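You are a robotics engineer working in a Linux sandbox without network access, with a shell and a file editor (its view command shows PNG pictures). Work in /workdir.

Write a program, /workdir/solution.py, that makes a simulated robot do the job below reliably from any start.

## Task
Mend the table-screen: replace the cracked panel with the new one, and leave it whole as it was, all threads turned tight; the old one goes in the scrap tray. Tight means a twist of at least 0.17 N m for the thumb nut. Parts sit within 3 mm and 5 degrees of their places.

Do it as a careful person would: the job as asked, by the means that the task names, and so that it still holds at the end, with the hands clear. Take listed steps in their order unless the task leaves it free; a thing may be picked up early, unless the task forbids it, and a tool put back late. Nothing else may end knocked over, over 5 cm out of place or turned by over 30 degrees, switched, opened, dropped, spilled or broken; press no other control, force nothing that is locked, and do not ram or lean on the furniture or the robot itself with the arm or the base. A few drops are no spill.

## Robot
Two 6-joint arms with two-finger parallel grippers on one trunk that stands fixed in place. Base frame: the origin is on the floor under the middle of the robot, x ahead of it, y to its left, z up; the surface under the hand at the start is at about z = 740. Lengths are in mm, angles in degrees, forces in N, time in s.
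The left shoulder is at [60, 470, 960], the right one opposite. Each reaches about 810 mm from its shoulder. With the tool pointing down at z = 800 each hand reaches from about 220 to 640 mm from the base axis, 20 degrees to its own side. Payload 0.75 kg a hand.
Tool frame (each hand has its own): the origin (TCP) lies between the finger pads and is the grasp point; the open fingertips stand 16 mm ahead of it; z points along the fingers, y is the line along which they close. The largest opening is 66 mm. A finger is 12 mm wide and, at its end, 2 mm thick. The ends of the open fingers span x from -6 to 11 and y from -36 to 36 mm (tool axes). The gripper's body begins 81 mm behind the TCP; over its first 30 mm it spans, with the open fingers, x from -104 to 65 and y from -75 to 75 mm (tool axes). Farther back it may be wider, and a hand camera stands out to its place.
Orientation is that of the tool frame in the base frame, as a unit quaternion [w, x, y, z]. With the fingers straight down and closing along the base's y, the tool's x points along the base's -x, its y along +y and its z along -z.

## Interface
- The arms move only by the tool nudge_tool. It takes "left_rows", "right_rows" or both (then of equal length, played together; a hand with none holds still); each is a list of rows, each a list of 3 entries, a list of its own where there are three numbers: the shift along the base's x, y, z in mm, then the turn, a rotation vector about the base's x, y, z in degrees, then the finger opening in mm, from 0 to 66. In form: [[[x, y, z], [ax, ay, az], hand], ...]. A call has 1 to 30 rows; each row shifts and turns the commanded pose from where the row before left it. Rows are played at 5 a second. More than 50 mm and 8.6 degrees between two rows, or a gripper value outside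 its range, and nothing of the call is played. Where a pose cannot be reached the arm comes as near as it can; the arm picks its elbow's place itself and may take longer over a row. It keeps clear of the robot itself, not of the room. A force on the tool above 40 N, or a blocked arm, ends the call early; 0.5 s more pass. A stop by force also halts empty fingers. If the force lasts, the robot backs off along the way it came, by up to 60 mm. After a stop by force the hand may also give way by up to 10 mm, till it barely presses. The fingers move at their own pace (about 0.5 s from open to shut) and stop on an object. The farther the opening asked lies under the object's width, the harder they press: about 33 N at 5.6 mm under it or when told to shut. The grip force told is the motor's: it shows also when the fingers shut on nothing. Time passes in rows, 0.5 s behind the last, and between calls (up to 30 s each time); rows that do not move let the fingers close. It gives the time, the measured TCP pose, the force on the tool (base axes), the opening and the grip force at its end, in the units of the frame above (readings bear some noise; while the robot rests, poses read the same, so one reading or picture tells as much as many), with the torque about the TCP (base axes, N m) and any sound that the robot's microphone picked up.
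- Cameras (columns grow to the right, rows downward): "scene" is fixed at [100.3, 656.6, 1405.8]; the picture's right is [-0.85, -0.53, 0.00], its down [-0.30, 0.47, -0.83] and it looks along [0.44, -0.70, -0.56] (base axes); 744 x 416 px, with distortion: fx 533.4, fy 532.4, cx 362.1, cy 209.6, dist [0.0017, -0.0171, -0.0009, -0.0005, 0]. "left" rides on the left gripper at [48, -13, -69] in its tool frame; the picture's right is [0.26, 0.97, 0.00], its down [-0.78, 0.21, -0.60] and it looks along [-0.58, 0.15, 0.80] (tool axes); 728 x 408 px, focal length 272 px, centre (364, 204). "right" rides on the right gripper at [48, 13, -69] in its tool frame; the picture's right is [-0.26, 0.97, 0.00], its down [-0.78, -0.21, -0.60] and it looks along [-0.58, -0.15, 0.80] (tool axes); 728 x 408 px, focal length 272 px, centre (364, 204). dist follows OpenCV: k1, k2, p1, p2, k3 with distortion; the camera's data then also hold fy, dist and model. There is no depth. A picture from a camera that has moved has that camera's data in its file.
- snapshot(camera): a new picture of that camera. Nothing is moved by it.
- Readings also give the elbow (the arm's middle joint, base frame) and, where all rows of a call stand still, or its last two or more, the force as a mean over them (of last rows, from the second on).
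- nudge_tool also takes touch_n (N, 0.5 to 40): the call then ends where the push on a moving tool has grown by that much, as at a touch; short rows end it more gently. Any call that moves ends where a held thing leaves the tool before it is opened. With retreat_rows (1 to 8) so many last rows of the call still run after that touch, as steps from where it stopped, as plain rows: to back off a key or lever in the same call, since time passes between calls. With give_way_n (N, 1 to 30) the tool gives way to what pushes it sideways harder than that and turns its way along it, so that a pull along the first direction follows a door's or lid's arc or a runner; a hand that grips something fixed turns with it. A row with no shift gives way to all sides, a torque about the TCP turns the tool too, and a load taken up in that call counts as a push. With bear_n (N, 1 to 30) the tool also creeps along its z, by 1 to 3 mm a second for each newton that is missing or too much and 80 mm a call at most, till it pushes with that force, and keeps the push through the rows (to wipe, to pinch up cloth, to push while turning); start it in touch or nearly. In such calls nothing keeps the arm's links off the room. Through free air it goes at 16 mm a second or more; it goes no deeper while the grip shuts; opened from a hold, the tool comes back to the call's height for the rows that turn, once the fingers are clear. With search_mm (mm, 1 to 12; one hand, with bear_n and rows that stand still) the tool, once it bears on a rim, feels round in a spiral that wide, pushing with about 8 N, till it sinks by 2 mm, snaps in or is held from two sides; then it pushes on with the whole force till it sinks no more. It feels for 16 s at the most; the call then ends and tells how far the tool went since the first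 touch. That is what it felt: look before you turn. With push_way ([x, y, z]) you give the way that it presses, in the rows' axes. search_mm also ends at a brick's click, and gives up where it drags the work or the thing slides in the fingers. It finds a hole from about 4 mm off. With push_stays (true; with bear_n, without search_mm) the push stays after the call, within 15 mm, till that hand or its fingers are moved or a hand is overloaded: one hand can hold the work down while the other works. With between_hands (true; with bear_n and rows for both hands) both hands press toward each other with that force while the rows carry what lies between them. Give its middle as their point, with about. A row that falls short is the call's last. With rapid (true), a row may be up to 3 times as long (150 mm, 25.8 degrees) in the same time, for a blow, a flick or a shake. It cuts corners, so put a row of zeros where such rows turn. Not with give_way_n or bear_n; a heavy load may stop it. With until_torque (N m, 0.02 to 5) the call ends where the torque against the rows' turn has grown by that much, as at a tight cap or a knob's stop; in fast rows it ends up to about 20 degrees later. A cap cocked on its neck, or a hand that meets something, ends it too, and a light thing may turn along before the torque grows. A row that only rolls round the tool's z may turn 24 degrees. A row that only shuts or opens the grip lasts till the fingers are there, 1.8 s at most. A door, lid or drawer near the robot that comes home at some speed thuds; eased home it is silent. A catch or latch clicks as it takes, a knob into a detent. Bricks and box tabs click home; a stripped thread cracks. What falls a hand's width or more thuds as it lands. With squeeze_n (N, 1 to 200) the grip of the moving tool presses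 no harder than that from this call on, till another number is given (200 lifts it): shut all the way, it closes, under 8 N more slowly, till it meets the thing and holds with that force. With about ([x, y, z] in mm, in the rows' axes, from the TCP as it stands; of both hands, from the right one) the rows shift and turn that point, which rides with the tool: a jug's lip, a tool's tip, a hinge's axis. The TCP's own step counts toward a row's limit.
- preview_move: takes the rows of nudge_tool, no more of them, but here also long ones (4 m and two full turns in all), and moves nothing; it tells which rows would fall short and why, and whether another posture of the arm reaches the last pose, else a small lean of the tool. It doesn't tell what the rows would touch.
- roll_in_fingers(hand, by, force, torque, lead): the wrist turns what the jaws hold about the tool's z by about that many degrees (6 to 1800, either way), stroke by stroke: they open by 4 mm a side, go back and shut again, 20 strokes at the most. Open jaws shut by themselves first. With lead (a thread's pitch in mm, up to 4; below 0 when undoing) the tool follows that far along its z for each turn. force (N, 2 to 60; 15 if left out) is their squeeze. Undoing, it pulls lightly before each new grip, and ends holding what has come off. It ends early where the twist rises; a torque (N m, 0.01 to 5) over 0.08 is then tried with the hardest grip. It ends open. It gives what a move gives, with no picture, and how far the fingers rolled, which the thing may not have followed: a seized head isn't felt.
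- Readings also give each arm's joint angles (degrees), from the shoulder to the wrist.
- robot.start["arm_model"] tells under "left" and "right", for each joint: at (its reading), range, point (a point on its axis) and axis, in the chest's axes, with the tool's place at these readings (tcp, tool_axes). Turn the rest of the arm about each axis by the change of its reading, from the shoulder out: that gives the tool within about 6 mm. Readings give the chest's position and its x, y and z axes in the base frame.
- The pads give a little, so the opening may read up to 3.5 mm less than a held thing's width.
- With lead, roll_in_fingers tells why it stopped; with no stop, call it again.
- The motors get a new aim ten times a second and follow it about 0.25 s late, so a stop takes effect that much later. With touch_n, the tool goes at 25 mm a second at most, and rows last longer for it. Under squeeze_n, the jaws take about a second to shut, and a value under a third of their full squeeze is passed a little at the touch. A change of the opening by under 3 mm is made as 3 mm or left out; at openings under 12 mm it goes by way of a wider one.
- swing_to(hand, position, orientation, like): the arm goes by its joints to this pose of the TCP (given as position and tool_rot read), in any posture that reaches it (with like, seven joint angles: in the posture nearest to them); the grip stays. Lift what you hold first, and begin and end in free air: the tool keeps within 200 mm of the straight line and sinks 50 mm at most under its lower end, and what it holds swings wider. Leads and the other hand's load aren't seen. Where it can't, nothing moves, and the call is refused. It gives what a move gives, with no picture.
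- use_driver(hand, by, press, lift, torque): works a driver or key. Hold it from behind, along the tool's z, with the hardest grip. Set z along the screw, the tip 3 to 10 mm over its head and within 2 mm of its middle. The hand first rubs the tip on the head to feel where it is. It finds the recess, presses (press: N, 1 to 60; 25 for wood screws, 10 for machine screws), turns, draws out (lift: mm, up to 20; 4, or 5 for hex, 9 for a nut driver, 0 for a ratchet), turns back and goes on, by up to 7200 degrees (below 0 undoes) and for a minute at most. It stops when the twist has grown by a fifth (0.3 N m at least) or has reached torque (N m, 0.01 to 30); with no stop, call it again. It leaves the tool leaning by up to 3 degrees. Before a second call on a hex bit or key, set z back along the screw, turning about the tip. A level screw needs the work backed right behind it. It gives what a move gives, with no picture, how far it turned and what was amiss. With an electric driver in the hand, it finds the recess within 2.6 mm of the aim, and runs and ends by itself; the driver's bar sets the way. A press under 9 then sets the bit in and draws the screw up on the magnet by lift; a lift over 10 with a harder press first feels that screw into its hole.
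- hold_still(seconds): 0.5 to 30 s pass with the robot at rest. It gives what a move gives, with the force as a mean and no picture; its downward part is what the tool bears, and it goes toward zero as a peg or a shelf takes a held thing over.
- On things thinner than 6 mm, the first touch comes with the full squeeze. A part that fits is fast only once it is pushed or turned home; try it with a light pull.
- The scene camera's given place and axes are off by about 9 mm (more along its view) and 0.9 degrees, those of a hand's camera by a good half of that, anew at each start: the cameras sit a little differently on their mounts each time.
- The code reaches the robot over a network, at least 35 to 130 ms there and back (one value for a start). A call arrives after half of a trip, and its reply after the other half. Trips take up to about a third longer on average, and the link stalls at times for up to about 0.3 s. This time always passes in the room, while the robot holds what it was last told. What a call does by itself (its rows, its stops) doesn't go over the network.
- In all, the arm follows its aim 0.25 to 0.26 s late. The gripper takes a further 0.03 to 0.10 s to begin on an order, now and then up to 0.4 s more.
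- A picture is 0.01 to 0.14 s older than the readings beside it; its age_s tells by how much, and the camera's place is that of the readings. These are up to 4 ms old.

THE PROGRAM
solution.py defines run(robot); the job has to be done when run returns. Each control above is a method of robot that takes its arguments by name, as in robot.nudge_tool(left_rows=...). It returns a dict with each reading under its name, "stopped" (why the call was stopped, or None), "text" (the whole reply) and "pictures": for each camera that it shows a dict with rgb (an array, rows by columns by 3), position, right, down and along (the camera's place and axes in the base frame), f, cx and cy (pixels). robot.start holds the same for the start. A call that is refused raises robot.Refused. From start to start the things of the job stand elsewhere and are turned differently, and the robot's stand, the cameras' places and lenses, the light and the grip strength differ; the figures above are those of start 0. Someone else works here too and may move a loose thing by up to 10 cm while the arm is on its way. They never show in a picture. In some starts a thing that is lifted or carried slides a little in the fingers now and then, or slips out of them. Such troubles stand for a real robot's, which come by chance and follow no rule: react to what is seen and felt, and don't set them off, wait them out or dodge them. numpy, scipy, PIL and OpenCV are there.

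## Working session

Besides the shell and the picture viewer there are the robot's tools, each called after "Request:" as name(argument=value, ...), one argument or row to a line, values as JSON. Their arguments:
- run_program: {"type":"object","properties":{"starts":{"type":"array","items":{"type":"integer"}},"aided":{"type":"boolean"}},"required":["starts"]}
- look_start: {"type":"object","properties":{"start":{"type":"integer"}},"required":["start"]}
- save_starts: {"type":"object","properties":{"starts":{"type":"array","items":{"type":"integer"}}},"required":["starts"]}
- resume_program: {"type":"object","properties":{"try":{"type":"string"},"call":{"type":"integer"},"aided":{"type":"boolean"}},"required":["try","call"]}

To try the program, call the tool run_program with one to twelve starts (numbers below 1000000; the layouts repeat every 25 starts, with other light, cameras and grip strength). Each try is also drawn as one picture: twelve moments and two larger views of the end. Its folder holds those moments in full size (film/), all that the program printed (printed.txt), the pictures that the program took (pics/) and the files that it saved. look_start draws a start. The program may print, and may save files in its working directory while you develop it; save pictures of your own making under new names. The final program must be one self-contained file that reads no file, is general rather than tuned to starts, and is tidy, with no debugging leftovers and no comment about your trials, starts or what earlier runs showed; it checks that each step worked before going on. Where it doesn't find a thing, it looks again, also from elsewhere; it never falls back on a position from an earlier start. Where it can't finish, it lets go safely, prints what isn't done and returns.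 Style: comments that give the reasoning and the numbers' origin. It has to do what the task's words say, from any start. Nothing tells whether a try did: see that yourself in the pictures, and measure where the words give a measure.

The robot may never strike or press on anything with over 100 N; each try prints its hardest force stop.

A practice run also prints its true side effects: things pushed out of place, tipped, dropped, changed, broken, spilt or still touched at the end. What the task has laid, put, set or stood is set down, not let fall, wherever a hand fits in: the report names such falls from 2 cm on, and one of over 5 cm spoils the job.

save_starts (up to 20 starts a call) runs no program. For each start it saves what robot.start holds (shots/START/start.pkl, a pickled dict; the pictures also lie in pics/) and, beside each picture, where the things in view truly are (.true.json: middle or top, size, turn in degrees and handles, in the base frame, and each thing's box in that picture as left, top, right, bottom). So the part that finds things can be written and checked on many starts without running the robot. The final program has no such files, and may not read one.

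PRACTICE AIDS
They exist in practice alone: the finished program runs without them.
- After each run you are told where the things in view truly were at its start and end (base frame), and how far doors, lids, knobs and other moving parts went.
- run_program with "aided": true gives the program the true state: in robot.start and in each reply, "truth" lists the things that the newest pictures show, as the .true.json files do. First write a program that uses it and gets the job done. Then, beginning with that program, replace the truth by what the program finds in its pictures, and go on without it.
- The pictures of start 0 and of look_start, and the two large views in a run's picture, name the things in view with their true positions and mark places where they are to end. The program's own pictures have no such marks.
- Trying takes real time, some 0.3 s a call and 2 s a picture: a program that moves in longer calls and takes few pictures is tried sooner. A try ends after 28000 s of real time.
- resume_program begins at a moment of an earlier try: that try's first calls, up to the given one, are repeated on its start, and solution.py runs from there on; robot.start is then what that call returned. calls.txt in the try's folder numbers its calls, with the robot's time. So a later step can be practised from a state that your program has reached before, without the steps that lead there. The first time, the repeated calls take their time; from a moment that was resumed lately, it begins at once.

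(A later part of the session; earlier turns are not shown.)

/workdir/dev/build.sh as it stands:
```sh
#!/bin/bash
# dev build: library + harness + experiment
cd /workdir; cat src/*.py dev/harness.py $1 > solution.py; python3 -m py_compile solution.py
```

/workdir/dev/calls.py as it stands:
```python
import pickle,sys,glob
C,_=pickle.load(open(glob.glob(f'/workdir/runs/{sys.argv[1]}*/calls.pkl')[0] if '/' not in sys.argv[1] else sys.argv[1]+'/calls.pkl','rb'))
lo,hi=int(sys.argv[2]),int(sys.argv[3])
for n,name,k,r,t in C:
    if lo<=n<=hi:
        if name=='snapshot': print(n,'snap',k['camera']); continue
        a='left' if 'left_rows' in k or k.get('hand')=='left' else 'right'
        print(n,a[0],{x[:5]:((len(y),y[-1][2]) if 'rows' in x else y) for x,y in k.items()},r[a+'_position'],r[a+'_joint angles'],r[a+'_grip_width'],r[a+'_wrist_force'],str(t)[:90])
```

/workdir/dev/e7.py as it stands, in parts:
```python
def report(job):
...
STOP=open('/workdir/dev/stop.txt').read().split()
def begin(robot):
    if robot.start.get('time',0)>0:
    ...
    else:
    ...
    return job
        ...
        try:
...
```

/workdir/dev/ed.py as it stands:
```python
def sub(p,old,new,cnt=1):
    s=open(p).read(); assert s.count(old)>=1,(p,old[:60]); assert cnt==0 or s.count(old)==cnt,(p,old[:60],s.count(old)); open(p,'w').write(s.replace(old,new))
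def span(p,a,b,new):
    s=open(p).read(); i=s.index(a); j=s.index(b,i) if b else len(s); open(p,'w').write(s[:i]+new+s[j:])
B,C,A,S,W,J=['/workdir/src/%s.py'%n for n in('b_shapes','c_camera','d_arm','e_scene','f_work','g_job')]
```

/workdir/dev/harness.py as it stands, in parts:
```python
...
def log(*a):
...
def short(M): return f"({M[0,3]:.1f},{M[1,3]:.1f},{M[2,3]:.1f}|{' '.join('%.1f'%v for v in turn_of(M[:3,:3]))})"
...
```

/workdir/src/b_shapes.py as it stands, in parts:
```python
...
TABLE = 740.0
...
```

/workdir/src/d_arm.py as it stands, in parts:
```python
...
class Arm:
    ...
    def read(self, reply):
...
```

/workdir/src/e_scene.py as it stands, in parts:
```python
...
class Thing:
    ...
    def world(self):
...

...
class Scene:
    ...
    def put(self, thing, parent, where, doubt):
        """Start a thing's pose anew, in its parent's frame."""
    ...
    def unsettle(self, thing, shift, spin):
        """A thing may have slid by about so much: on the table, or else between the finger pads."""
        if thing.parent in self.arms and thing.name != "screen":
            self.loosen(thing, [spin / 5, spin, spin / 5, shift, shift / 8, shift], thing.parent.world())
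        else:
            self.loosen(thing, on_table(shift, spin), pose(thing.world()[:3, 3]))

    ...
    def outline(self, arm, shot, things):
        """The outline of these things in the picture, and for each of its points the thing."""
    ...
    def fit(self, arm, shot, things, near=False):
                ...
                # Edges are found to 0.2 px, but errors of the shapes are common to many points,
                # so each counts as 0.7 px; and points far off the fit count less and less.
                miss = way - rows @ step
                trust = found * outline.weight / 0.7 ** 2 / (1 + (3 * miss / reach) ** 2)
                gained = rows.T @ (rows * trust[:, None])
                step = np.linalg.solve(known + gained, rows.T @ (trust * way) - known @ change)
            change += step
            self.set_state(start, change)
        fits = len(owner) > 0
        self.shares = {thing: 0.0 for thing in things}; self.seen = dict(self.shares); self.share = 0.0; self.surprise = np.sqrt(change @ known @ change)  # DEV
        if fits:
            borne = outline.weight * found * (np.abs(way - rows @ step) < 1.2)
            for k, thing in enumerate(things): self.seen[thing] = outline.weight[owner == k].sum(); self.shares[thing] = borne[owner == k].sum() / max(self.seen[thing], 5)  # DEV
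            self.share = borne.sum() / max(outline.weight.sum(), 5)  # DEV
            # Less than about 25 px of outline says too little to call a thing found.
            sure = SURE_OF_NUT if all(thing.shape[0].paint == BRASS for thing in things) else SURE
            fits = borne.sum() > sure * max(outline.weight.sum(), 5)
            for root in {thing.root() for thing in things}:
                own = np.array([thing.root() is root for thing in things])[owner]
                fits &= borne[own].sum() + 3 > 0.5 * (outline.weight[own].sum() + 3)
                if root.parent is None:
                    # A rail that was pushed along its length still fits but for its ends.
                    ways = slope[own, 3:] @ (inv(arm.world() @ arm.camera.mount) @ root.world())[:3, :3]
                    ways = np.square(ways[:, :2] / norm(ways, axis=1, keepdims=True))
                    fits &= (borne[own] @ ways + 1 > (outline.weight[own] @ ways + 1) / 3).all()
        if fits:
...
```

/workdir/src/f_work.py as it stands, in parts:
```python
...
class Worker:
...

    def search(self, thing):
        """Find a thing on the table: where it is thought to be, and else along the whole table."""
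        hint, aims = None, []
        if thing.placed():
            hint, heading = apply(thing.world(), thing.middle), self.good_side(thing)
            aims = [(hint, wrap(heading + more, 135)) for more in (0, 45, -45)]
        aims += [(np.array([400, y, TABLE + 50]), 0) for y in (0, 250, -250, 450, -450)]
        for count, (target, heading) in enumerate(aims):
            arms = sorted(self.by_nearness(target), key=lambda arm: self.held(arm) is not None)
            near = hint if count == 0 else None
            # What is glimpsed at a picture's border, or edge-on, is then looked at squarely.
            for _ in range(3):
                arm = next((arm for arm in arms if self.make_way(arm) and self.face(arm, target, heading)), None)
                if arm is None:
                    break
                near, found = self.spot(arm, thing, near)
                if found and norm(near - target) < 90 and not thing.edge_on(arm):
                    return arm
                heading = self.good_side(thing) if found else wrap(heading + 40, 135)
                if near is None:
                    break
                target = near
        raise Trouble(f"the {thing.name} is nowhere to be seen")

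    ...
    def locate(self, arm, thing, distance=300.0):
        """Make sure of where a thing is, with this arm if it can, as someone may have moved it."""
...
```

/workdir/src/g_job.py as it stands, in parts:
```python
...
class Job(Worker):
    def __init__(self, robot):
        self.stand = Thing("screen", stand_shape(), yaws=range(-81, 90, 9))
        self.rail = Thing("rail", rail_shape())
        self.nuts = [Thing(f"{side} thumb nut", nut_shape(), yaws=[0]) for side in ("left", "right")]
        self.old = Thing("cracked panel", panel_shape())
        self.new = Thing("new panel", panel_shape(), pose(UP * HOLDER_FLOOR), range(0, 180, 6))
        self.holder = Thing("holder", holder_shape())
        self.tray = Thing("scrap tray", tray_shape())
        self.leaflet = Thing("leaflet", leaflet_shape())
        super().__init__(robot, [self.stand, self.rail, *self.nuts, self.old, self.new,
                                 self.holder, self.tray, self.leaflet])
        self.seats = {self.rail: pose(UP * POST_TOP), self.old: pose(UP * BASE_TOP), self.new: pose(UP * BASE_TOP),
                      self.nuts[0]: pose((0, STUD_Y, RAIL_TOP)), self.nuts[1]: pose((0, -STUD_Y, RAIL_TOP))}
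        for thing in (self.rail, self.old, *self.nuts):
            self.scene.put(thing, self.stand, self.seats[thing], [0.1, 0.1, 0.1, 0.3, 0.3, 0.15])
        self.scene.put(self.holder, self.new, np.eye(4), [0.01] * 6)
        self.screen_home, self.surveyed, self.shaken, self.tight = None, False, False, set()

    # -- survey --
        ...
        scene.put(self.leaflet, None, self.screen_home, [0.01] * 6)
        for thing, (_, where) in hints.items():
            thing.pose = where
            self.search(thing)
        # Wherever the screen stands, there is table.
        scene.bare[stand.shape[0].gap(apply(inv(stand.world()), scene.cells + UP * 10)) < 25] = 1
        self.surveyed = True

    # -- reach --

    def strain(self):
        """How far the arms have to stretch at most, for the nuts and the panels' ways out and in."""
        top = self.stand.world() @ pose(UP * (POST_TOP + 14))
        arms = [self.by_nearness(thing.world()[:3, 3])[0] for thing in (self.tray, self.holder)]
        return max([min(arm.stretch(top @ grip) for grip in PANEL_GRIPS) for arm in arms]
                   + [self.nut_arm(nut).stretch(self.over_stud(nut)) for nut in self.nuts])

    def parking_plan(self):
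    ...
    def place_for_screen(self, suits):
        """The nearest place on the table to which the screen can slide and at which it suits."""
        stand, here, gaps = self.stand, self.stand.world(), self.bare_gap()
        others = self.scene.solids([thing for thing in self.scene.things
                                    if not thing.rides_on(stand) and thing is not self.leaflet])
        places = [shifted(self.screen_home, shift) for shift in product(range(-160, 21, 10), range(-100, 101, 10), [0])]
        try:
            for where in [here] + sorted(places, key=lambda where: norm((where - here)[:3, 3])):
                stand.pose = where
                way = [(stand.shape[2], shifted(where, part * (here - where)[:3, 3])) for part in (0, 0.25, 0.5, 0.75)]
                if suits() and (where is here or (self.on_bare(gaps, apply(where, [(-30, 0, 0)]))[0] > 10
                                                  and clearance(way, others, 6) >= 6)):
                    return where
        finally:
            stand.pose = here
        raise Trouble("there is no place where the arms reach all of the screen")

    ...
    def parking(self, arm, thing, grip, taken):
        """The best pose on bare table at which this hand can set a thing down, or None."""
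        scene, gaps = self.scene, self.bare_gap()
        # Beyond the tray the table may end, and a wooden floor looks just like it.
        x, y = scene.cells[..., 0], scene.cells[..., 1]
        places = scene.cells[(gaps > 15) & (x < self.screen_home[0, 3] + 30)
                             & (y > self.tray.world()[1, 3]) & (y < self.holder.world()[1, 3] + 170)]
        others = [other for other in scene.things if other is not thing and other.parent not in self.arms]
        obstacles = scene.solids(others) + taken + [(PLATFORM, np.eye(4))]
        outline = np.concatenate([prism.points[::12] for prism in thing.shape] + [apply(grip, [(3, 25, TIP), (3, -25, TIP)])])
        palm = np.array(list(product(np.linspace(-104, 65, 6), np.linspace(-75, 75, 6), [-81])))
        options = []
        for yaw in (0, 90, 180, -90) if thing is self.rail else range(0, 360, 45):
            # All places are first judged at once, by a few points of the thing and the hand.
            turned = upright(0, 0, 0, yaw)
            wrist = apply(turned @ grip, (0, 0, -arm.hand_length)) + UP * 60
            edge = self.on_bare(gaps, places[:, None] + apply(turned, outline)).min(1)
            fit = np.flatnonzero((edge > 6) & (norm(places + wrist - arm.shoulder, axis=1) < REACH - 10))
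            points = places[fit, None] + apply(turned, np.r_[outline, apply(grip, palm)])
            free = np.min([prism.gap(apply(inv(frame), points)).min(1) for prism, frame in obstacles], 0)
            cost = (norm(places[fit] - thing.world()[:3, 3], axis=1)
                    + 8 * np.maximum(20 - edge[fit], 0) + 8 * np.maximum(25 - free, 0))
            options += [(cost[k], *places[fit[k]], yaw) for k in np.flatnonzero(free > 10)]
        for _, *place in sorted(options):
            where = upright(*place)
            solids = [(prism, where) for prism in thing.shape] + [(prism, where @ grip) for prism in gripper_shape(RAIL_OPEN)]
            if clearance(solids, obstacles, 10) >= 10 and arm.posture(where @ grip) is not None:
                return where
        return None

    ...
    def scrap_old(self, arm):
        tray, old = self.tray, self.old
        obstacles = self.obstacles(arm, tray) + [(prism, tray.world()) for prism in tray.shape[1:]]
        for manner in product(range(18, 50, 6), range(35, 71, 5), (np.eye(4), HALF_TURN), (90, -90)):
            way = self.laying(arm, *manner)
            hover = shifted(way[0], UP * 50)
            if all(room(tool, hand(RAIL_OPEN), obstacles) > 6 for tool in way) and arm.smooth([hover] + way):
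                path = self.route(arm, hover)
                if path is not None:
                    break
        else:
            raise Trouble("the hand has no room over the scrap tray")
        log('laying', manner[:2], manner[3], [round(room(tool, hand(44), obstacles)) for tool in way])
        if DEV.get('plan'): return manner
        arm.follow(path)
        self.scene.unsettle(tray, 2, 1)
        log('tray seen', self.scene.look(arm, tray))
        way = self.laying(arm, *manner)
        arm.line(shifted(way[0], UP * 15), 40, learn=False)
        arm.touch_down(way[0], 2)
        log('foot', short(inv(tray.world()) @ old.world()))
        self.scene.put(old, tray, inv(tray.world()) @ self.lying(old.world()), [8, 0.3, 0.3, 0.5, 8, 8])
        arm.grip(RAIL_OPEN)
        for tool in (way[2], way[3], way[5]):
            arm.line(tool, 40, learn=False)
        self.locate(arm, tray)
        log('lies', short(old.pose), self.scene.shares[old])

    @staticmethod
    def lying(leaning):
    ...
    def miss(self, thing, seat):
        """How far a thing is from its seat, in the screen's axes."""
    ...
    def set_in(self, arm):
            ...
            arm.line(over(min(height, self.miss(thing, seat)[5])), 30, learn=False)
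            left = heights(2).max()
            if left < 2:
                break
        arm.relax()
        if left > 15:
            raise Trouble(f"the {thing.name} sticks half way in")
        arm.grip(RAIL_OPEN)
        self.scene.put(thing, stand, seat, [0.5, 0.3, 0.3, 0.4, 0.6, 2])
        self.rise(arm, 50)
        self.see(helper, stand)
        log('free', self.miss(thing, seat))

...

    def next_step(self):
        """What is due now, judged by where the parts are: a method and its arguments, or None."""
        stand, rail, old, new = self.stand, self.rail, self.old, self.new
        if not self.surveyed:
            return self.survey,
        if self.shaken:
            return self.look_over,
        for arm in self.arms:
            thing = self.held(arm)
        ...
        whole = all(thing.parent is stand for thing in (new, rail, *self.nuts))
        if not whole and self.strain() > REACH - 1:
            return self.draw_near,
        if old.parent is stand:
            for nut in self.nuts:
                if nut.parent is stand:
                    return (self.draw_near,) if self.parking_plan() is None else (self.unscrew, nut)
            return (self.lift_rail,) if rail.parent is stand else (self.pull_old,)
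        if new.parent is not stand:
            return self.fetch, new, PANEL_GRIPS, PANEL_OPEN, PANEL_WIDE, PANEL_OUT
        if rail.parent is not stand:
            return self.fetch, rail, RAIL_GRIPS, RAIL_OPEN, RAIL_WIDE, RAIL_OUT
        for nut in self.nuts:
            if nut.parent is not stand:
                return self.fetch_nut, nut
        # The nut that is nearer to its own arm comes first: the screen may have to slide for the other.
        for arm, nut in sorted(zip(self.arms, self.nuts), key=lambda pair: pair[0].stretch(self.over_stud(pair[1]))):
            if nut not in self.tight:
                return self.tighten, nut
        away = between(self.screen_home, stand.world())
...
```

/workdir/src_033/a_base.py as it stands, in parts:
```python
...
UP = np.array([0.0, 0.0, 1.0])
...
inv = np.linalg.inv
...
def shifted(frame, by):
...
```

View /workdir/runs/019_start10/film.png

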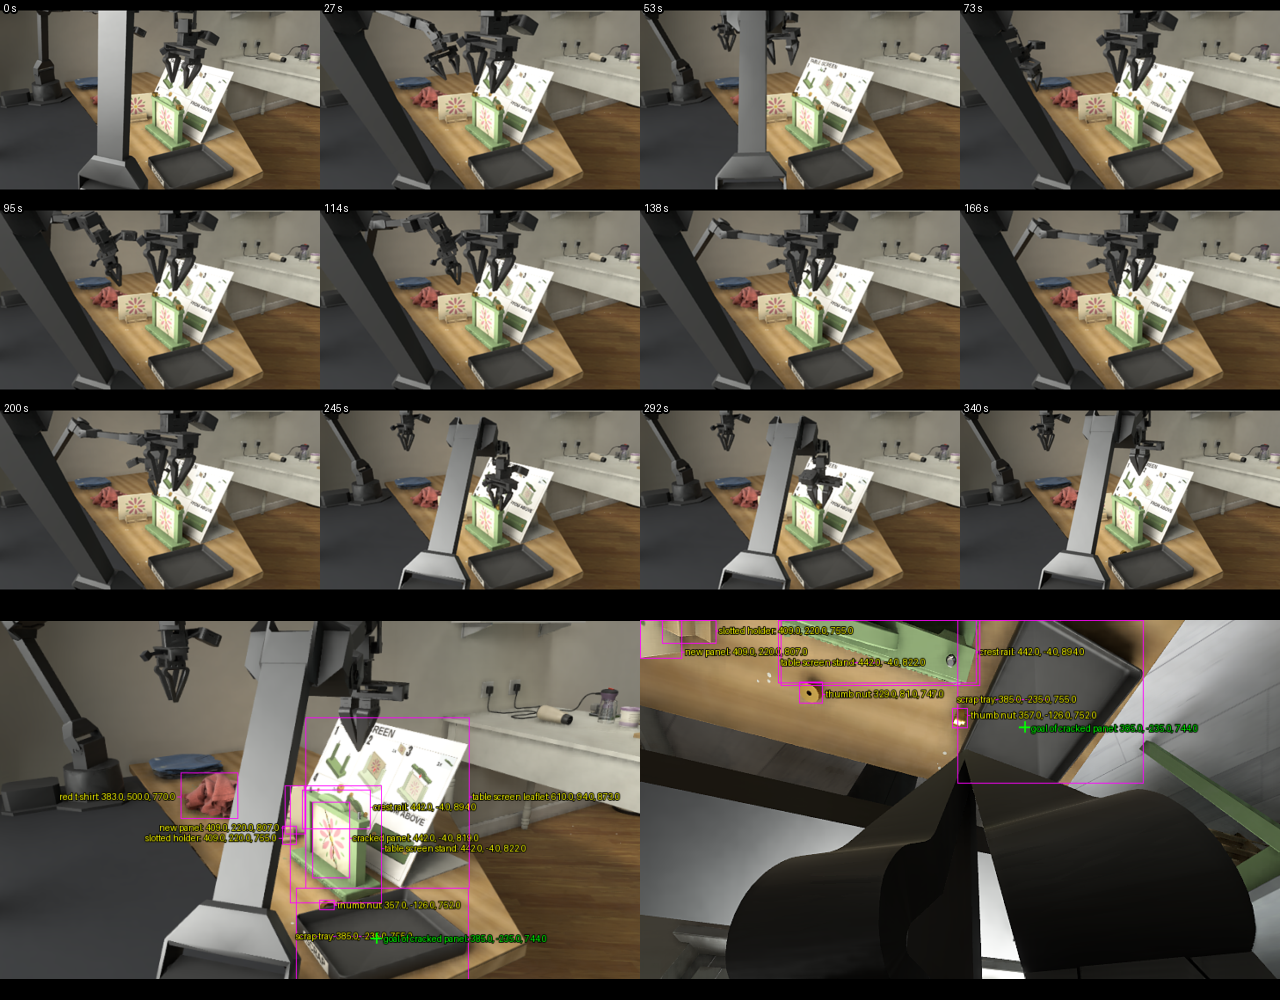

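```bash
cd /workdir && cat > /tmp/ed1.py <<'E'
exec(open('/workdir/dev/ed.py').read())
# shares are a feature now
span(S,"        fits = len(owner) > 0","            # Less than about 25 px","""        fits = len(owner) > 0
        self.shares = {thing: 0.0 for thing in things}
        self.seen = dict(self.shares); self.share = 0.0; self.surprise = np.sqrt(change @ known @ change)  # DEV
        if fits:
            borne = outline.weight * found * (np.abs(way - rows @ step) < 1.2)
            for k, thing in enumerate(things): self.seen[thing] = outline.weight[owner == k].sum()  # DEV
            self.share = borne.sum() / max(outline.weight.sum(), 5)  # DEV
            for k, thing in enumerate(things):
                self.shares[thing] = borne[owner == k].sum() / max(outline.weight[owner == k].sum(), 5)
""")
sub(S,"""        if thing.parent in self.arms and thing.name != "screen":
""","""        if thing.parent in self.arms and thing.world()[2, 3] > TABLE + 8:
""")
# seated check
sub(J,"""        self.scene.put(thing, stand, seat, [0.5, 0.3, 0.3, 0.4, 0.6, 2])
""","""        self.scene.put(thing, stand, shifted(seat, UP * left / 2), [0.5 + left / 4, 0.3, 0.3, 0.4, 0.6, 2 + left / 2])
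""")
sub(J,"""        if new.parent is not stand:
            return self.fetch, new""","""        if not self.seated(new):
            return self.fetch, new""")
sub(J,"""        if rail.parent is not stand:
            return self.fetch, rail""","""        if not self.seated(rail):
            return self.fetch, rail""")
sub(J,"""    def next_step(self):""","""    def seated(self, thing):
        return thing.parent is self.stand and abs(self.miss(thing, self.seats[thing])[5]) < 3

    def next_step(self):""")
sub(J,"""        self.locate(arm, tray)
        log('lies', short(old.pose), self.scene.shares[old])
""","""        self.locate(arm, tray)
        log('lies', short(old.pose), self.scene.shares[old])
        self.scrapped = self.scene.shares[old] > 0.5
""")
sub(J,"""        self.screen_home, self.surveyed, self.shaken, self.tight = None, False, False, set()
""","""        self.screen_home, self.tight = None, set()
        self.surveyed = self.shaken = self.scrapped = False
""")
sub(J,"""(x < self.screen_home[0, 3] + 30)""","""(x < self.leaflet.world()[0, 3] + 30)""")
sub(J,"""        places = [shifted(self.screen_home, shift) for shift""","""        places = [shifted(self.leaflet.world(), shift) for shift""")
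sub(J,"""    # -- reach --
""","""    def search(self, thing):
        \"\"\"Where someone else has moved the screen, that is its place from now on.\"\"\"
        before = thing.pose
        arm = super().search(thing)
        if thing is self.stand and self.surveyed:
            self.screen_home = thing.world() @ inv(before) @ self.screen_home
        return arm

    # -- reach --
""")
E
python3 /tmp/ed1.py; : > dev/stop.txt; dev/build.sh dev/e7.py
```

```text
(no output)
```

Request:
run_program(
  starts=[10,4,6,7,9,11],
  aided=true,
)

```text
start 10: the program ran to its end; ended at 930 s after 439 calls; force stops 0; side effects: none; picture: runs/036_start10/film.png
truly, at the start (base frame, mm): new panel middle [409.0, 220.0, 807.0], turned -13.0 degrees; crest rail middle [440.0, -5.0, 894.0], turned -90.0 degrees; thumb nut middle [440.0, 83.0, 899.0], turned -90.0 degrees; thumb nut middle [440.0, -93.0, 899.0], turned -90.0 degrees; cracked panel middle [440.0, -5.0, 819.0], turned -90.0 degrees; scrap tray top [386.0, -234.0, 744.0], turned -96.0 degrees; scrap tray middle [386.0, -234.0, 755.0], turned -96.0 degrees; slotted holder middle [409.0, 220.0, 755.0], turned -13.0 degrees; table screen stand middle [440.0, -5.0, 822.0], turned -90.0 degrees; table screen leaflet middle [610.0, 94.0, 873.0], turned -87.0 degrees; red t-shirt middle [383.0, 500.0, 770.0], its own corners (two of the hem, then the upper outer ends) [[306.0, 521.0, 742.0], [372.0, 471.0, 745.0], [371.0, 414.0, 741.0], [328.0, 589.0, 741.0]], the middle of its top edge [482.0, 475.0, 749.0], 18% lying open
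truly, at the end (base frame, mm): new panel middle [441.0, -5.0, 819.0], turned -90.0 degrees; crest rail middle [441.0, -4.0, 894.0], turned -90.0 degrees; thumb nut middle [441.0, 84.0, 901.0], turned -94.0 degrees; thumb nut middle [440.0, -92.0, 901.0], turned -70.0 degrees; cracked panel middle [391.0, -212.0, 747.0], turned -6.0 degrees; scrap tray top [386.0, -234.0, 744.0], turned -96.0 degrees; scrap tray middle [386.0, -234.0, 755.0], turned -96.0 degrees; red t-shirt middle [383.0, 500.0, 770.0], its own corners (two of the hem, then the upper outer ends) [[306.0, 521.0, 742.0], [372.0, 471.0, 745.0], [371.0, 414.0, 741.0], [328.0, 589.0, 741.0]], the middle of its top edge [482.0, 475.0, 749.0], 18% lying open; slotted holder middle [409.0, 220.0, 755.0], turned -13.0 degrees
TROUBLE no post of the screen is within reach
TROUBLE no post of the screen is within reach
TROUBLE no post of the screen is within reach
TROUBLE no post of the screen is within reach
TROUBLE no post of the screen is within reach

start 4: the program ran to its end; ended at 1189 s after 504 calls; force stops 0; side effects: screen stand was pushed out of place; picture: runs/036_start4/film.png
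truly, at the start (base frame, mm): new panel middle [405.0, 278.0, 807.0], turned -1.0 degrees; crest rail middle [490.0, 95.0, 894.0], turned -90.0 degrees; thumb nut middle [490.0, 183.0, 899.0], turned -90.0 degrees; thumb nut middle [490.0, 7.0, 899.0], turned -90.0 degrees; cracked panel middle [490.0, 95.0, 819.0], turned -90.0 degrees; scrap tray top [421.0, -129.0, 744.0], turned -89.0 degrees; scrap tray middle [421.0, -129.0, 755.0], turned -89.0 degrees; slotted holder middle [405.0, 278.0, 755.0], turned -1.0 degrees; table screen stand middle [490.0, 95.0, 822.0], turned -90.0 degrees
truly, at the end (base frame, mm): new panel middle [375.0, 107.0, 819.0], turned -91.0 degrees; crest rail middle [375.0, 107.0, 894.0], turned -91.0 degrees; thumb nut middle [376.0, 196.0, 903.0], turned -91.0 degrees; thumb nut middle [481.0, 75.0, 747.0], turned -115.0 degrees; cracked panel middle [421.0, -106.0, 747.0], turned 1.0 degrees; scrap tray top [421.0, -129.0, 744.0], turned -89.0 degrees; slotted holder middle [405.0, 278.0, 755.0], turned -1.0 degrees; table screen stand middle [375.0, 108.0, 822.0], turned -91.0 degrees; scrap tray middle [421.0, -129.0, 755.0], turned -89.0 degrees
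TROUBLE the right thumb nut is nowhere to be seen
TROUBLE the right thumb nut is nowhere to be seen
TROUBLE the right thumb nut is nowhere to be seen
TROUBLE the right thumb nut is nowhere to be seen
TROUBLE the right thumb nut is nowhere to be seen

start 6: the program ran to its end; ended at 900 s after 364 calls; force stops 0; side effects: screen panel is still touched; picture: runs/036_start6/film.png
truly, at the start (base frame, mm): new panel middle [429.0, 141.0, 807.0], turned -9.0 degrees; crest rail middle [440.0, -55.0, 894.0], turned -90.0 degrees; thumb nut middle [440.0, 33.0, 899.0], turned -90.0 degrees; thumb nut middle [440.0, -143.0, 899.0], turned -90.0 degrees; cracked panel middle [440.0, -55.0, 819.0], turned -90.0 degrees; scrap tray top [366.0, -268.0, 744.0], turned -91.0 degrees; scrap tray middle [366.0, -268.0, 755.0], turned -91.0 degrees; slotted holder middle [429.0, 141.0, 755.0], turned -9.0 degrees; table screen stand middle [440.0, -55.0, 822.0], turned -90.0 degrees; table screen leaflet middle [637.0, 34.0, 873.0], turned -94.0 degrees; red t-shirt middle [383.0, 450.0, 770.0], its own corners (two of the hem, then the upper outer ends) [[306.0, 471.0, 742.0], [372.0, 421.0, 745.0], [371.0, 364.0, 741.0], [328.0, 539.0, 741.0]], the middle of its top edge [482.0, 425.0, 749.0], 18% lying open
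truly, at the end (base frame, mm): new panel middle [227.0, 332.0, 1030.0], turned -180.0 degrees; crest rail middle [280.0, -8.0, 754.0], turned -90.0 degrees; thumb nut middle [320.0, 40.0, 747.0], turned 135.0 degrees; thumb nut middle [320.0, -118.0, 747.0], turned 45.0 degrees; cracked panel middle [366.0, -246.0, 747.0], turned -1.0 degrees; scrap tray top [366.0, -268.0, 744.0], turned -91.0 degrees; scrap tray middle [366.0, -268.0, 755.0], turned -91.0 degrees; red t-shirt middle [383.0, 450.0, 770.0], its own corners (two of the hem, then the upper outer ends) [[306.0, 471.0, 742.0], [372.0, 421.0, 745.0], [371.0, 364.0, 741.0], [328.0, 539.0, 741.0]], the middle of its top edge [482.0, 425.0, 749.0], 18% lying open; slotted holder middle [429.0, 142.0, 755.0], turned -9.0 degrees
TROUBLE the new panel or the screen isn't seen where it should be
TROUBLE the new panel or the screen isn't seen where it should be
TROUBLE the new panel or the screen isn't seen where it should be
TROUBLE the new panel or the screen isn't seen where it should be
TROUBLE the new panel or the screen isn't seen where it should be

start 7: the program ran to its end; ended at 1183 s after 552 calls; force stops 0; side effects: none; picture: runs/036_start7/film.png
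truly, at the start (base frame, mm): new panel middle [376.0, 268.0, 807.0], turned -4.0 degrees; crest rail middle [440.0, 95.0, 894.0], turned -90.0 degrees; thumb nut middle [440.0, 183.0, 899.0], turned -90.0 degrees; thumb nut middle [440.0, 7.0, 899.0], turned -90.0 degrees; cracked panel middle [440.0, 95.0, 819.0], turned -90.0 degrees; scrap tray top [375.0, -139.0, 744.0], turned -86.0 degrees; scrap tray middle [375.0, -139.0, 755.0], turned -86.0 degrees; table screen stand middle [440.0, 95.0, 822.0], turned -90.0 degrees; slotted holder middle [376.0, 268.0, 755.0], turned -4.0 degrees
truly, at the end (base frame, mm): new panel middle [440.0, 94.0, 819.0], turned -89.0 degrees; crest rail middle [440.0, 94.0, 894.0], turned -89.0 degrees; thumb nut middle [438.0, 182.0, 899.0], turned 152.0 degrees; cracked panel middle [375.0, -116.0, 747.0], turned 4.0 degrees; scrap tray top [375.0, -139.0, 744.0], turned -86.0 degrees; slotted holder middle [376.0, 268.0, 755.0], turned -4.0 degrees; scrap tray middle [375.0, -139.0, 755.0], turned -86.0 degrees; red t-shirt middle [383.0, 600.0, 770.0], its own corners (two of the hem, then the upper outer ends) [[306.0, 621.0, 742.0], [372.0, 571.0, 745.0], [371.0, 514.0, 741.0], [328.0, 689.0, 741.0]], the middle of its top edge [482.0, 575.0, 749.0], 18% lying open; table screen stand middle [440.0, 94.0, 822.0], turned -89.0 degrees
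done

start 9: the program ran to its end; ended at 1128 s after 584 calls; force stops 0; side effects: none; picture: runs/036_start9/film.png
truly, at the start (base frame, mm): new panel middle [384.0, 214.0, 807.0], turned -10.0 degrees; crest rail middle [440.0, 45.0, 894.0], turned -90.0 degrees; thumb nut middle [440.0, 133.0, 899.0], turned -90.0 degrees; thumb nut middle [440.0, -43.0, 899.0], turned -90.0 degrees; cracked panel middle [440.0, 45.0, 819.0], turned -90.0 degrees; scrap tray top [373.0, -176.0, 744.0], turned -87.0 degrees; slotted holder middle [384.0, 214.0, 755.0], turned -10.0 degrees; table screen stand middle [440.0, 45.0, 822.0], turned -90.0 degrees; scrap tray middle [373.0, -176.0, 755.0], turned -87.0 degrees; table screen leaflet middle [628.0, 183.0, 873.0], turned -98.0 degrees
truly, at the end (base frame, mm): new panel middle [428.0, 20.0, 819.0], turned -89.0 degrees; crest rail middle [429.0, 21.0, 894.0], turned -89.0 degrees; thumb nut middle [427.0, 109.0, 899.0], turned 167.0 degrees; thumb nut middle [429.0, -67.0, 899.0], turned 148.0 degrees; cracked panel middle [371.0, -157.0, 747.0], turned 2.0 degrees; scrap tray top [373.0, -179.0, 744.0], turned -88.0 degrees; slotted holder middle [384.0, 214.0, 755.0], turned -10.0 degrees; scrap tray middle [373.0, -179.0, 755.0], turned -88.0 degrees
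done

start 11: the program ran to its end; ended at 418 s after 161 calls; force stops 5, the hardest at 46 N; side effects: screen stand was pushed out of place; screen nut0 is still touched; picture: runs/036_start11/film.png
truly, at the start (base frame, mm): new panel middle [393.0, 316.0, 807.0], turned 5.0 degrees; crest rail middle [440.0, 145.0, 894.0], turned -90.0 degrees; thumb nut middle [440.0, 233.0, 899.0], turned -90.0 degrees; thumb nut middle [440.0, 57.0, 899.0], turned -90.0 degrees; cracked panel middle [440.0, 145.0, 819.0], turned -90.0 degrees; scrap tray top [391.0, -90.0, 744.0], turned -96.0 degrees; scrap tray middle [391.0, -90.0, 755.0], turned -96.0 degrees; table screen stand middle [440.0, 145.0, 822.0], turned -90.0 degrees; slotted holder middle [393.0, 316.0, 755.0], turned 5.0 degrees; table screen leaflet middle [612.0, 237.0, 873.0], turned -87.0 degrees
truly, at the end (base frame, mm): new panel middle [393.0, 316.0, 807.0], turned 5.0 degrees; crest rail middle [323.0, 142.0, 894.0], turned -92.0 degrees; thumb nut middle [239.0, 329.0, 1073.0], turned -45.0 degrees; thumb nut middle [320.0, 54.0, 899.0], turned -92.0 degrees; cracked panel middle [323.0, 142.0, 819.0], turned -92.0 degrees; scrap tray top [391.0, -90.0, 744.0], turned -96.0 degrees; slotted holder middle [393.0, 316.0, 755.0], turned 5.0 degrees; table screen stand middle [323.0, 142.0, 822.0], turned -92.0 degrees; scrap tray middle [391.0, -90.0, 755.0], turned -96.0 degrees
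TROUBLE the left arm was stopped in row 5 (left hand): the force on the tool passed its limit at 44 N (the readings are from after the stop); the commanded pose is now the measured one
TROUBLE the left arm was stopped in row 6 (left hand): the force on the tool passed its limit at 46 N (the readings are from after the stop); the commanded pose is now the measured one
TROUBLE the left arm was stopped in row 7 (left hand): the force on the tool passed its limit at 41 N (the readings are from after the stop); the commanded pose is now the measured one
TROUBLE the left arm was stopped in row 7 (left hand): the force on the tool passed its limit at 40 N (the readings are from after the stop); the commanded pose is now the measured one
TROUBLE the left arm was stopped in row 6 (left hand): the force on the tool passed its limit at 44 N (the readings are from after the stop); the commanded pose is now the measured one
```

```bash
cd /workdir; cat > dev/first.sh <<'E'
#!/bin/bash
# first.sh RUNDIR [before] [after]: log round the first trouble
cd /workdir; grep -v "^  File\|^    \|CHECKP" $1/log.txt | cut -c1-175 | grep -m1 -B${2:-12} -A${3:-4} TROUBLE
E
chmod +x dev/first.sh; for s in 10 4; do echo == $s; dev/first.sh runs/036_start$s 14 3; done
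```

```text
== 10
[376 821s] lowered [   0.29    0.29 -147.46    0.29   -0.39    6.51]
[377 821s]   fit r 0.94 nutR:0.91/22 screen:0.79/19 rail:0.98/42 new:1.00/33 s1.4 nutR(-0.5,0.1,17.1|-0.0 178.9 -0.4) screen(444.4,-4.4,739.6|0.0 -0.2 -0.7)
[377 821s] seen [  -0.61   -0.02 -147.24    0.47    0.06    6.86]
[382 830s]   fit r 0.92 screen:0.77/20 rail:0.92/43 nutR:0.97/38 new:0.97/33 s1.5 screen(444.7,-3.9,739.6|-0.0 -0.2 -0.8)
[385 835s] stroke 0 158.28 (444.7,-3.9,739.6|-0.0 -0.2 -0.8)
[390 845s]   fit r 0.93 screen:0.74/20 rail:0.97/42 nutR:0.92/36 new:1.00/31 s1.1 screen(444.8,-4.3,739.6|-0.1 -0.2 -0.4)
[393 850s] stroke 1 157.71 (444.8,-4.3,739.6|-0.1 -0.2 -0.4)
[398 860s]   fit r 0.95 screen:0.77/20 rail:0.97/44 nutR:0.97/37 new:1.00/33 s1.1 screen(445.1,-4.7,739.5|-0.1 -0.2 -0.2)
[401 864s] stroke 2 156.79 (445.1,-4.7,739.5|-0.1 -0.2 -0.2)
[406 875s]   fit r 0.92 screen:0.68/21 rail:0.97/41 nutR:0.92/37 new:1.00/32 s1.2 screen(445.6,-5.0,739.4|-0.1 -0.2 -0.0)
[406 875s] stroke 3 156.02 (445.6,-5.0,739.4|-0.1 -0.2 -0.0)
[411 886s]   fit r 0.93 screen:0.73/21 rail:0.98/40 nutR:0.92/38 new:1.00/32 s1.0 screen(444.9,-5.4,739.4|-0.1 -0.3 -0.5)
[412 889s] stroke 4 155.17 (444.9,-5.4,739.4|-0.1 -0.3 -0.5)
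[413 891s] STEP tighten right thumb nut
[413 891s] TROUBLE no post of the screen is within reach
[417 894s] STEP look_over
[420 904s]   fit r 0.96 screen:0.99/59 rail:0.91/52 nutR:0.91/18 new:1.00/25 s2.4 screen(444.6,-5.1,739.8|-0.1 -0.2 -0.8)
[420 904s] STEP tighten right thumb nut
== 4
[320 766s] settled [  0.12   0.5  129.36  -0.46   0.02  17.02]
[321 769s] lowered [ -0.47   0.54 129.49   0.59   0.35   6.88]
[322 769s]   fit l 0.87 nutL:1.00/20 screen:0.81/17 rail:0.73/26 new:1.00/16 s1.8 nutL(-0.0,0.0,17.8|-0.0 179.3 -0.3) screen(375.9,102.0,739.2|0.3 -0.1 -1.2)
[322 769s] seen [  0.11   0.21 129.47   0.44   0.05   6.33]
[327 779s]   fit l 0.92 screen:0.84/18 rail:0.90/28 nutL:0.95/37 new:1.00/15 s1.9 screen(376.4,101.5,739.6|0.3 -0.1 -0.9)
[328 782s] stroke 0 156.39 (376.4,101.5,739.6|0.3 -0.1 -0.9)
[333 791s]   fit l 0.89 screen:0.71/18 rail:0.91/30 nutL:0.92/38 new:1.00/15 s1.5 screen(376.0,101.8,739.8|0.3 -0.1 -0.9)
[333 791s] stroke 1 155.78 (376.0,101.8,739.8|0.3 -0.1 -0.9)
[338 802s]   fit l 0.92 screen:0.67/18 rail:0.96/28 nutL:0.97/37 new:1.00/15 s0.9 screen(375.7,102.1,739.9|0.3 -0.1 -1.0)
[339 805s] stroke 2 155.03 (375.7,102.1,739.9|0.3 -0.1 -1.0)
[340 807s] STEP fetch_nut right thumb nut
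[342 814s]   fit l FAIL 0.00  s0.0 nutR(482.0,68.6,740.0|0.0 -0.0 -90.2)
[357 849s]   fit r 0.97 nutR:0.97/12 s0.2 nutR(481.7,67.5,740.0|0.0 -0.0 -0.7)
[365 871s]   fit r 0.91 nutR:0.91/12 s0.2 nutR(480.0,64.7,740.0|-0.0 0.0 -0.5)
[367 877s] TROUBLE the right thumb nut is nowhere to be seen
[371 881s] STEP look_over
[374 889s]   fit l 1.00 screen:1.00/58 rail:1.00/43 nutL:1.00/9 new:1.00/25 s1.2 screen(375.3,102.2,740.0|0.3 -0.2 -0.8)
[374 889s] STEP fetch_nut right thumb nut
```

```bash
cd /workdir && for s in 6 11; do echo == $s; dev/first.sh runs/036_start$s 10 3; done; python3 dev/calls.py runs/036_start11 128 136 | cut -c1-200; grep "STEP\|park at\|slid " runs/036_start11/log.txt | head -12 | cut -c1-140
```

```text
== 6
[299 728s]   fit r 0.71 new:0.53/72 screen:0.92/65 s4.3 new(-50.7,-4.4,115.0|-106.7 101.4 -31.7) screen(429.4,-34.0,740.0|-0.2 -0.3 0.6)
[299 728s] seen [  1.24  -0.38   0.16   1.35   2.32 118.87] [117.12 120.61]
[302 732s]   fit r 0.75 new:0.59/83 screen:0.95/66 s2.5 new(-50.9,-3.7,115.5|-105.6 101.3 -33.7) screen(429.6,-34.2,739.9|-0.2 -0.2 0.5)
[302 732s] seen [  5.71   1.1    0.1   -2.45   4.95 128.51] [120.5  136.52]
[308 741s]   fit r 0.79 new:0.64/71 screen:0.95/65 s3.9 new(-50.2,-4.7,115.7|-107.0 101.2 -30.7) screen(429.6,-34.4,739.9|-0.2 -0.2 0.5)
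[308 741s] seen [  1.96  -1.78  -0.35   2.04   2.69 119.59] [116.83 122.35]
[311 749s]   fit r 0.69 new:0.49/63 screen:0.91/56 s1.7 new(-50.5,-5.1,116.2|-107.8 102.0 -30.5) screen(430.0,-34.3,739.9|-0.2 -0.2 0.7)
[311 749s] seen [ -0.91   0.61  -0.53  -2.06  -3.5  106.04] [107.32 104.76]
[313 754s]   fit r FAIL 0.44 new:0.46/49 screen:0.43/59 s2.8 new(-50.5,-5.1,116.2|-107.8 102.0 -30.5) screen(430.0,-34.3,739.9|-0.2 -0.2 0.7)
[314 754s]   fit r FAIL 0.66 new:0.42/56 screen:0.93/48 s3.3 new(-50.5,-5.1,116.2|-107.8 102.0 -30.5) screen(430.0,-34.3,739.9|-0.2 -0.2 0.7)
[314 754s] TROUBLE the new panel or the screen isn't seen where it should be
[317 758s] STEP look_over
[319 764s]   fit r 0.89 screen:0.89/48 s1.4 screen(431.0,-42.4,740.0|-0.3 -0.4 3.0)
[319 764s] STEP set_in left
== 11
[81 234s] stroke 3 154.59 (325.4,144.6,740.6|0.0 0.0 -1.4)
[86 245s]   fit l 0.96 screen:0.88/26 rail:0.97/39 nutL:0.97/38 old:1.00/36 s1.0 screen(325.6,144.3,740.7|0.0 0.0 -1.3)
[86 245s] stroke 4 155.48 (325.6,144.3,740.7|0.0 0.0 -1.3)
[91 256s]   fit l 0.97 screen:0.95/37 rail:1.00/38 nutL:0.95/38 old:1.00/36 s1.1 screen(325.6,144.2,740.8|0.0 0.0 -1.5)
[92 259s] stroke 5 156.37 (325.6,144.2,740.8|0.0 0.0 -1.5)
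[97 269s]   fit l 0.97 screen:0.90/39 rail:0.98/42 nutL:1.00/37 old:1.00/37 s1.0 screen(326.2,144.1,740.8|0.0 0.0 -1.5)
[97 269s] stroke 6 157.17 (326.2,144.1,740.8|0.0 0.0 -1.5)
[102 278s]   fit l 0.98 nutL:0.95/20 screen:1.00/12 rail:1.00/20 s1.0 nutL(-0.8,0.1,19.0|-0.0 -179.6 0.2) screen(326.2,144.0,740.8|0.0 0.0 -1.6)
[102 278s] STEP park left
[102 278s] park at (290.0,410.0,740.0|0.0 0.0 90.0)
[110 304s] TROUBLE the left arm was stopped in row 5 (left hand): the force on the tool passed its limit at 44 N (the readings are from after the stop); the commanded pose is 
[113 307s] STEP look_over
[115 312s]   fit r 0.98 screen:0.99/59 rail:0.98/51 nutR:0.91/17 old:0.97/26 s1.8 screen(325.0,145.5,740.3|0.0 -0.2 -2.3)
[115 312s] STEP park left
128 l {'left_': (7, 0.0)} [289.1, 408.5, 803.2] [14.9, 3.6, 0.0, 143.9, 0.3, 33.2, 107.2] 23.8 [-1.0, 0.7, -2.4] ['stops so far: 2, the hardest at 46 N']
129 l {'left_': (8, 0.0)} [289.6, 407.7, 771.6] [15.1, 10.7, 0.0, 144.6, 0.2, 25.3, 107.4] 23.8 [1.6, -0.9, -2.2] ['stops so far: 2, the hardest at 46 N']
130 l {'left_': (7, 0.0)} [288.7, 408.1, 766.6] [14.8, 11.7, 0.0, 144.9, 0.9, 23.9, 106.3] 23.8 [-0.2, 0.4, -2.2] ['stops so far: 2, the hardest at 46 N']
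131 l {'left_': (7, 0.0)} [288.8, 408.3, 761.5] [14.8, 13.0, 0.0, 144.8, 0.9, 22.7, 106.3] 23.8 [-0.3, 0.2, -1.9] ['stops so far: 2, the hardest at 46 N']
132 l {'left_': (7, 0.0)} [289.1, 408.3, 756.1] [14.8, 14.3, 0.0, 144.8, 0.9, 21.3, 106.3] 23.8 [-0.8, 0.7, 2.5] ['stops so far: 2, the hardest at 46 N']
133 l {'left_': (7, 0.0)} [289.2, 408.3, 756.0] [14.9, 14.3, 0.0, 144.8, 0.5, 21.3, 106.8] 23.9 [0.6, -0.4, 8.2] ['stops so far: 3, the hardest at 46 N', 'stopped in row 7 (left hand): the force on th
134 l {'hand': 'left', 'posit': [292.32851963281803, 407.5323235827831, 758.5679982516981], 'orien': [-0.00026712072477571755, 0.7216543668129858, -0.6922468145044867, 0.003041597385869461], 'like': [
135 l {'left_': (1, 0.0)} [289.1, 408.3, 756.0] [14.9, 14.3, 0.0, 144.8, 0.6, 21.3, 106.7] 23.9 [0.3, 0.1, 0.7] ['stops so far: 3, the hardest at 46 N']
136 r {'right': (1, 44.0)} [185.1, 110.7, 989.9] [88.6, 44.6, 0.0, 41.4, -34.1, 84.3, 59.0] 43.8 [0.0, 7.3, 1.6] ['stops so far: 3, the hardest at 46 N']
[12 11s] STEP survey
[30 85s] STEP draw_near
[44 150s] slid (329.7,142.6,740.6|-0.0 0.1 -1.5) to (321.2,147.7,740.1|-0.0 -0.0 0.3)
[46 153s] slid (326.0,146.3,740.5|-0.1 -0.1 -1.2) to (321.2,147.7,740.1|-0.0 -0.0 0.3)
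[48 156s] slid (324.4,146.6,740.5|-0.1 -0.1 -1.4) to (321.2,147.7,740.1|-0.0 -0.0 0.3)
[53 162s] STEP unscrew left thumb nut
[102 278s] STEP park left
[102 278s] park at (290.0,410.0,740.0|0.0 0.0 90.0)
[113 307s] STEP look_over
[115 312s] STEP park left
[115 312s] park at (290.0,410.0,740.0|0.0 0.0 90.0)
[125 334s] STEP look_over
```

```bash
cd /workdir && sed -n '/STEP fetch new/,/TROUBLE/p' runs/036_start6/log.txt | cut -c1-175 | head -48; ls runs/036_start6/L02[2-9]*.jpg | xargs -n1 basename | tr '\n' ' '
```

```text
[265 644s] STEP fetch new panel    
[268 653s]   fit l 0.99 new:0.99/73 s1.0 new(430.4,141.1,747.8|0.0 -0.1 80.8)
[272 664s]   fit l 0.92 new:0.92/26 s0.1 new(430.4,141.1,747.8|0.0 -0.1 80.8)
[278 675s] CHECKPOINT 278
[278 675s] STEP set_in left
[283 698s]   fit r 0.64 new:0.53/98 screen:0.83/54 s4.5 new(-42.8,-1.4,122.9|-107.2 106.3 -30.2) screen(429.7,-32.2,740.2|-0.2 -0.1 0.5)
[285 706s]   fit r FAIL 0.48 new:0.28/84 screen:0.85/44 s7.6 new(-42.8,-1.4,122.9|-107.2 106.3 -30.2) screen(429.7,-32.2,740.2|-0.2 -0.1 0.5)
[286 706s]   fit r 0.81 new:0.72/74 screen:0.94/51 s3.8 new(-49.6,-3.3,105.3|-107.7 105.1 -31.2) screen(429.2,-33.6,740.2|-0.2 -0.2 0.7)
[289 713s]   fit r FAIL 0.69 new:0.47/78 screen:0.95/69 s3.6 new(-49.6,-3.3,105.3|-107.7 105.1 -31.2) screen(429.2,-33.6,740.2|-0.2 -0.2 0.7)
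[290 713s]   fit r 0.76 new:0.64/73 screen:0.89/62 s2.1 new(-51.9,-4.1,113.8|-104.6 101.4 -34.1) screen(429.3,-33.8,740.1|-0.2 -0.2 0.6)
[290 713s] seen [  4.9   -0.83  -0.1   -1.49  -2.46 125.99] [119.11 132.87]
[293 720s]   fit r 0.72 new:0.56/81 screen:0.91/64 s2.3 new(-51.8,-3.6,114.3|-105.1 99.9 -34.1) screen(429.4,-33.7,740.0|-0.2 -0.3 0.6)
[293 720s] seen [  4.62  -0.49  -0.89  -1.1    2.94 126.78] [120.29 133.27]
[299 728s]   fit r 0.71 new:0.53/72 screen:0.92/65 s4.3 new(-50.7,-4.4,115.0|-106.7 101.4 -31.7) screen(429.4,-34.0,740.0|-0.2 -0.3 0.6)
[299 728s] seen [  1.24  -0.38   0.16   1.35   2.32 118.87] [117.12 120.61]
[302 732s]   fit r 0.75 new:0.59/83 screen:0.95/66 s2.5 new(-50.9,-3.7,115.5|-105.6 101.3 -33.7) screen(429.6,-34.2,739.9|-0.2 -0.2 0.5)
[302 732s] seen [  5.71   1.1    0.1   -2.45   4.95 128.51] [120.5  136.52]
[308 741s]   fit r 0.79 new:0.64/71 screen:0.95/65 s3.9 new(-50.2,-4.7,115.7|-107.0 101.2 -30.7) screen(429.6,-34.4,739.9|-0.2 -0.2 0.5)
[308 741s] seen [  1.96  -1.78  -0.35   2.04   2.69 119.59] [116.83 122.35]
[311 749s]   fit r 0.69 new:0.49/63 screen:0.91/56 s1.7 new(-50.5,-5.1,116.2|-107.8 102.0 -30.5) screen(430.0,-34.3,739.9|-0.2 -0.2 0.7)
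[311 749s] seen [ -0.91   0.61  -0.53  -2.06  -3.5  106.04] [107.32 104.76]
[313 754s]   fit r FAIL 0.44 new:0.46/49 screen:0.43/59 s2.8 new(-50.5,-5.1,116.2|-107.8 102.0 -30.5) screen(430.0,-34.3,739.9|-0.2 -0.2 0.7)
[314 754s]   fit r FAIL 0.66 new:0.42/56 screen:0.93/48 s3.3 new(-50.5,-5.1,116.2|-107.8 102.0 -30.5) screen(430.0,-34.3,739.9|-0.2 -0.2 0.7)
[314 754s] TROUBLE the new panel or the screen isn't seen where it should be
L0221_39r.jpg L0224_40r.jpg L0229_41r.jpg L0241_42r.jpg L0243_43r.jpg L0245_44r.jpg L0248_45r.jpg L0254_46r.jpg L0265_47r.jpg L0268_48l.jpg L0272_49l.jpg L0283_50r.jpg L0285_51r.jpg L0286_52r.jpg L0289_53r.jpg L0290_54r.jpg L0293_55r.jpg L0299_56r.jpg 
```

```bash
cd /workdir && cat > dev/sheet.py <<'E'
import cv2,numpy as np,sys,glob
d=sys.argv[1]; ims=[cv2.imread(sorted(glob.glob(f'{d}/L{int(n):04d}_*.jpg'))[-1]) for n in sys.argv[2:]]
if len(ims)%2: ims.append(ims[0]*0)
cv2.imwrite('/tmp/g.png',np.vstack([np.hstack(ims[i:i+2]) for i in range(0,len(ims),2)]))
E
python3 dev/sheet.py runs/036_start6 272 283 286 293; python3 dev/calls.py runs/036_start6 272 282 | cut -c1-170
```

```text
272 snap left
273 l {'left_': (13, 30.0)} [404.6, 150.4, 854.4] [50.7, 20.6, 0.0, 109.1, -36.5, 33.0, -111.2] 29.8 [0.3, -0.3, 0.7] []
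274 l {'left_': (3, 30.0)} [402.8, 151.8, 849.7] [50.9, 21.1, 0.0, 109.0, -36.4, 33.4, -111.1] 29.8 [-2.3, 3.4, -1.0] []
275 l {'left_': (3, 30.0)} [404.0, 149.3, 851.1] [50.9, 21.1, 0.0, 108.9, -36.5, 32.9, -110.7] 29.8 [-0.8, 2.2, -0.4] []
276 l {'left_': (3, 30.0)} [403.9, 150.1, 850.7] [50.8, 21.1, 0.0, 108.9, -36.3, 33.1, -111.6] 29.8 [0.6, -1.2, -0.1] []
277 l {'left_': (1, 0.0), 'squee': 200} [404.2, 150.1, 850.9] [50.8, 21.1, 0.0, 108.9, -36.6, 33.0, -111.3] 5.1 [2.7, -3.2, -0.5] []
278 l {'left_': (13, 0.0)} [404.2, 149.7, 894.7] [50.8, 16.3, 0.0, 106.3, -30.7, 39.2, -118.8] 5.1 [2.0, -2.3, -0.6] []
279 l {'left_': (30, 0.0)} [383.3, 85.0, 1068.3] [49.6, 13.9, 0.0, 72.8, 1.0, 71.8, -7.5] 5.1 [-2.5, 2.1, -0.9] []
280 l {'left_': (26, 0.0)} [396.2, -2.5, 1001.5] [47.5, 30.0, 0.0, 63.4, 23.1, 65.0, 130.7] 5.1 [3.2, -2.6, 0.2] []
281 r {'right': (1, 66.0)} [244.5, -330.7, 1079.7] [39.2, -25.0, 0.0, 110.7, -2.5, 93.0, 36.6] 65.9 [0.9, 1.2, 2.0] []
282 r {'right': (14, 66.0)} [297.7, -117.7, 980.7] [66.3, -4.7, 0.0, 122.9, -48.0, 30.7, 50.5] 65.9 [-0.1, -0.4, -1.3] []
```

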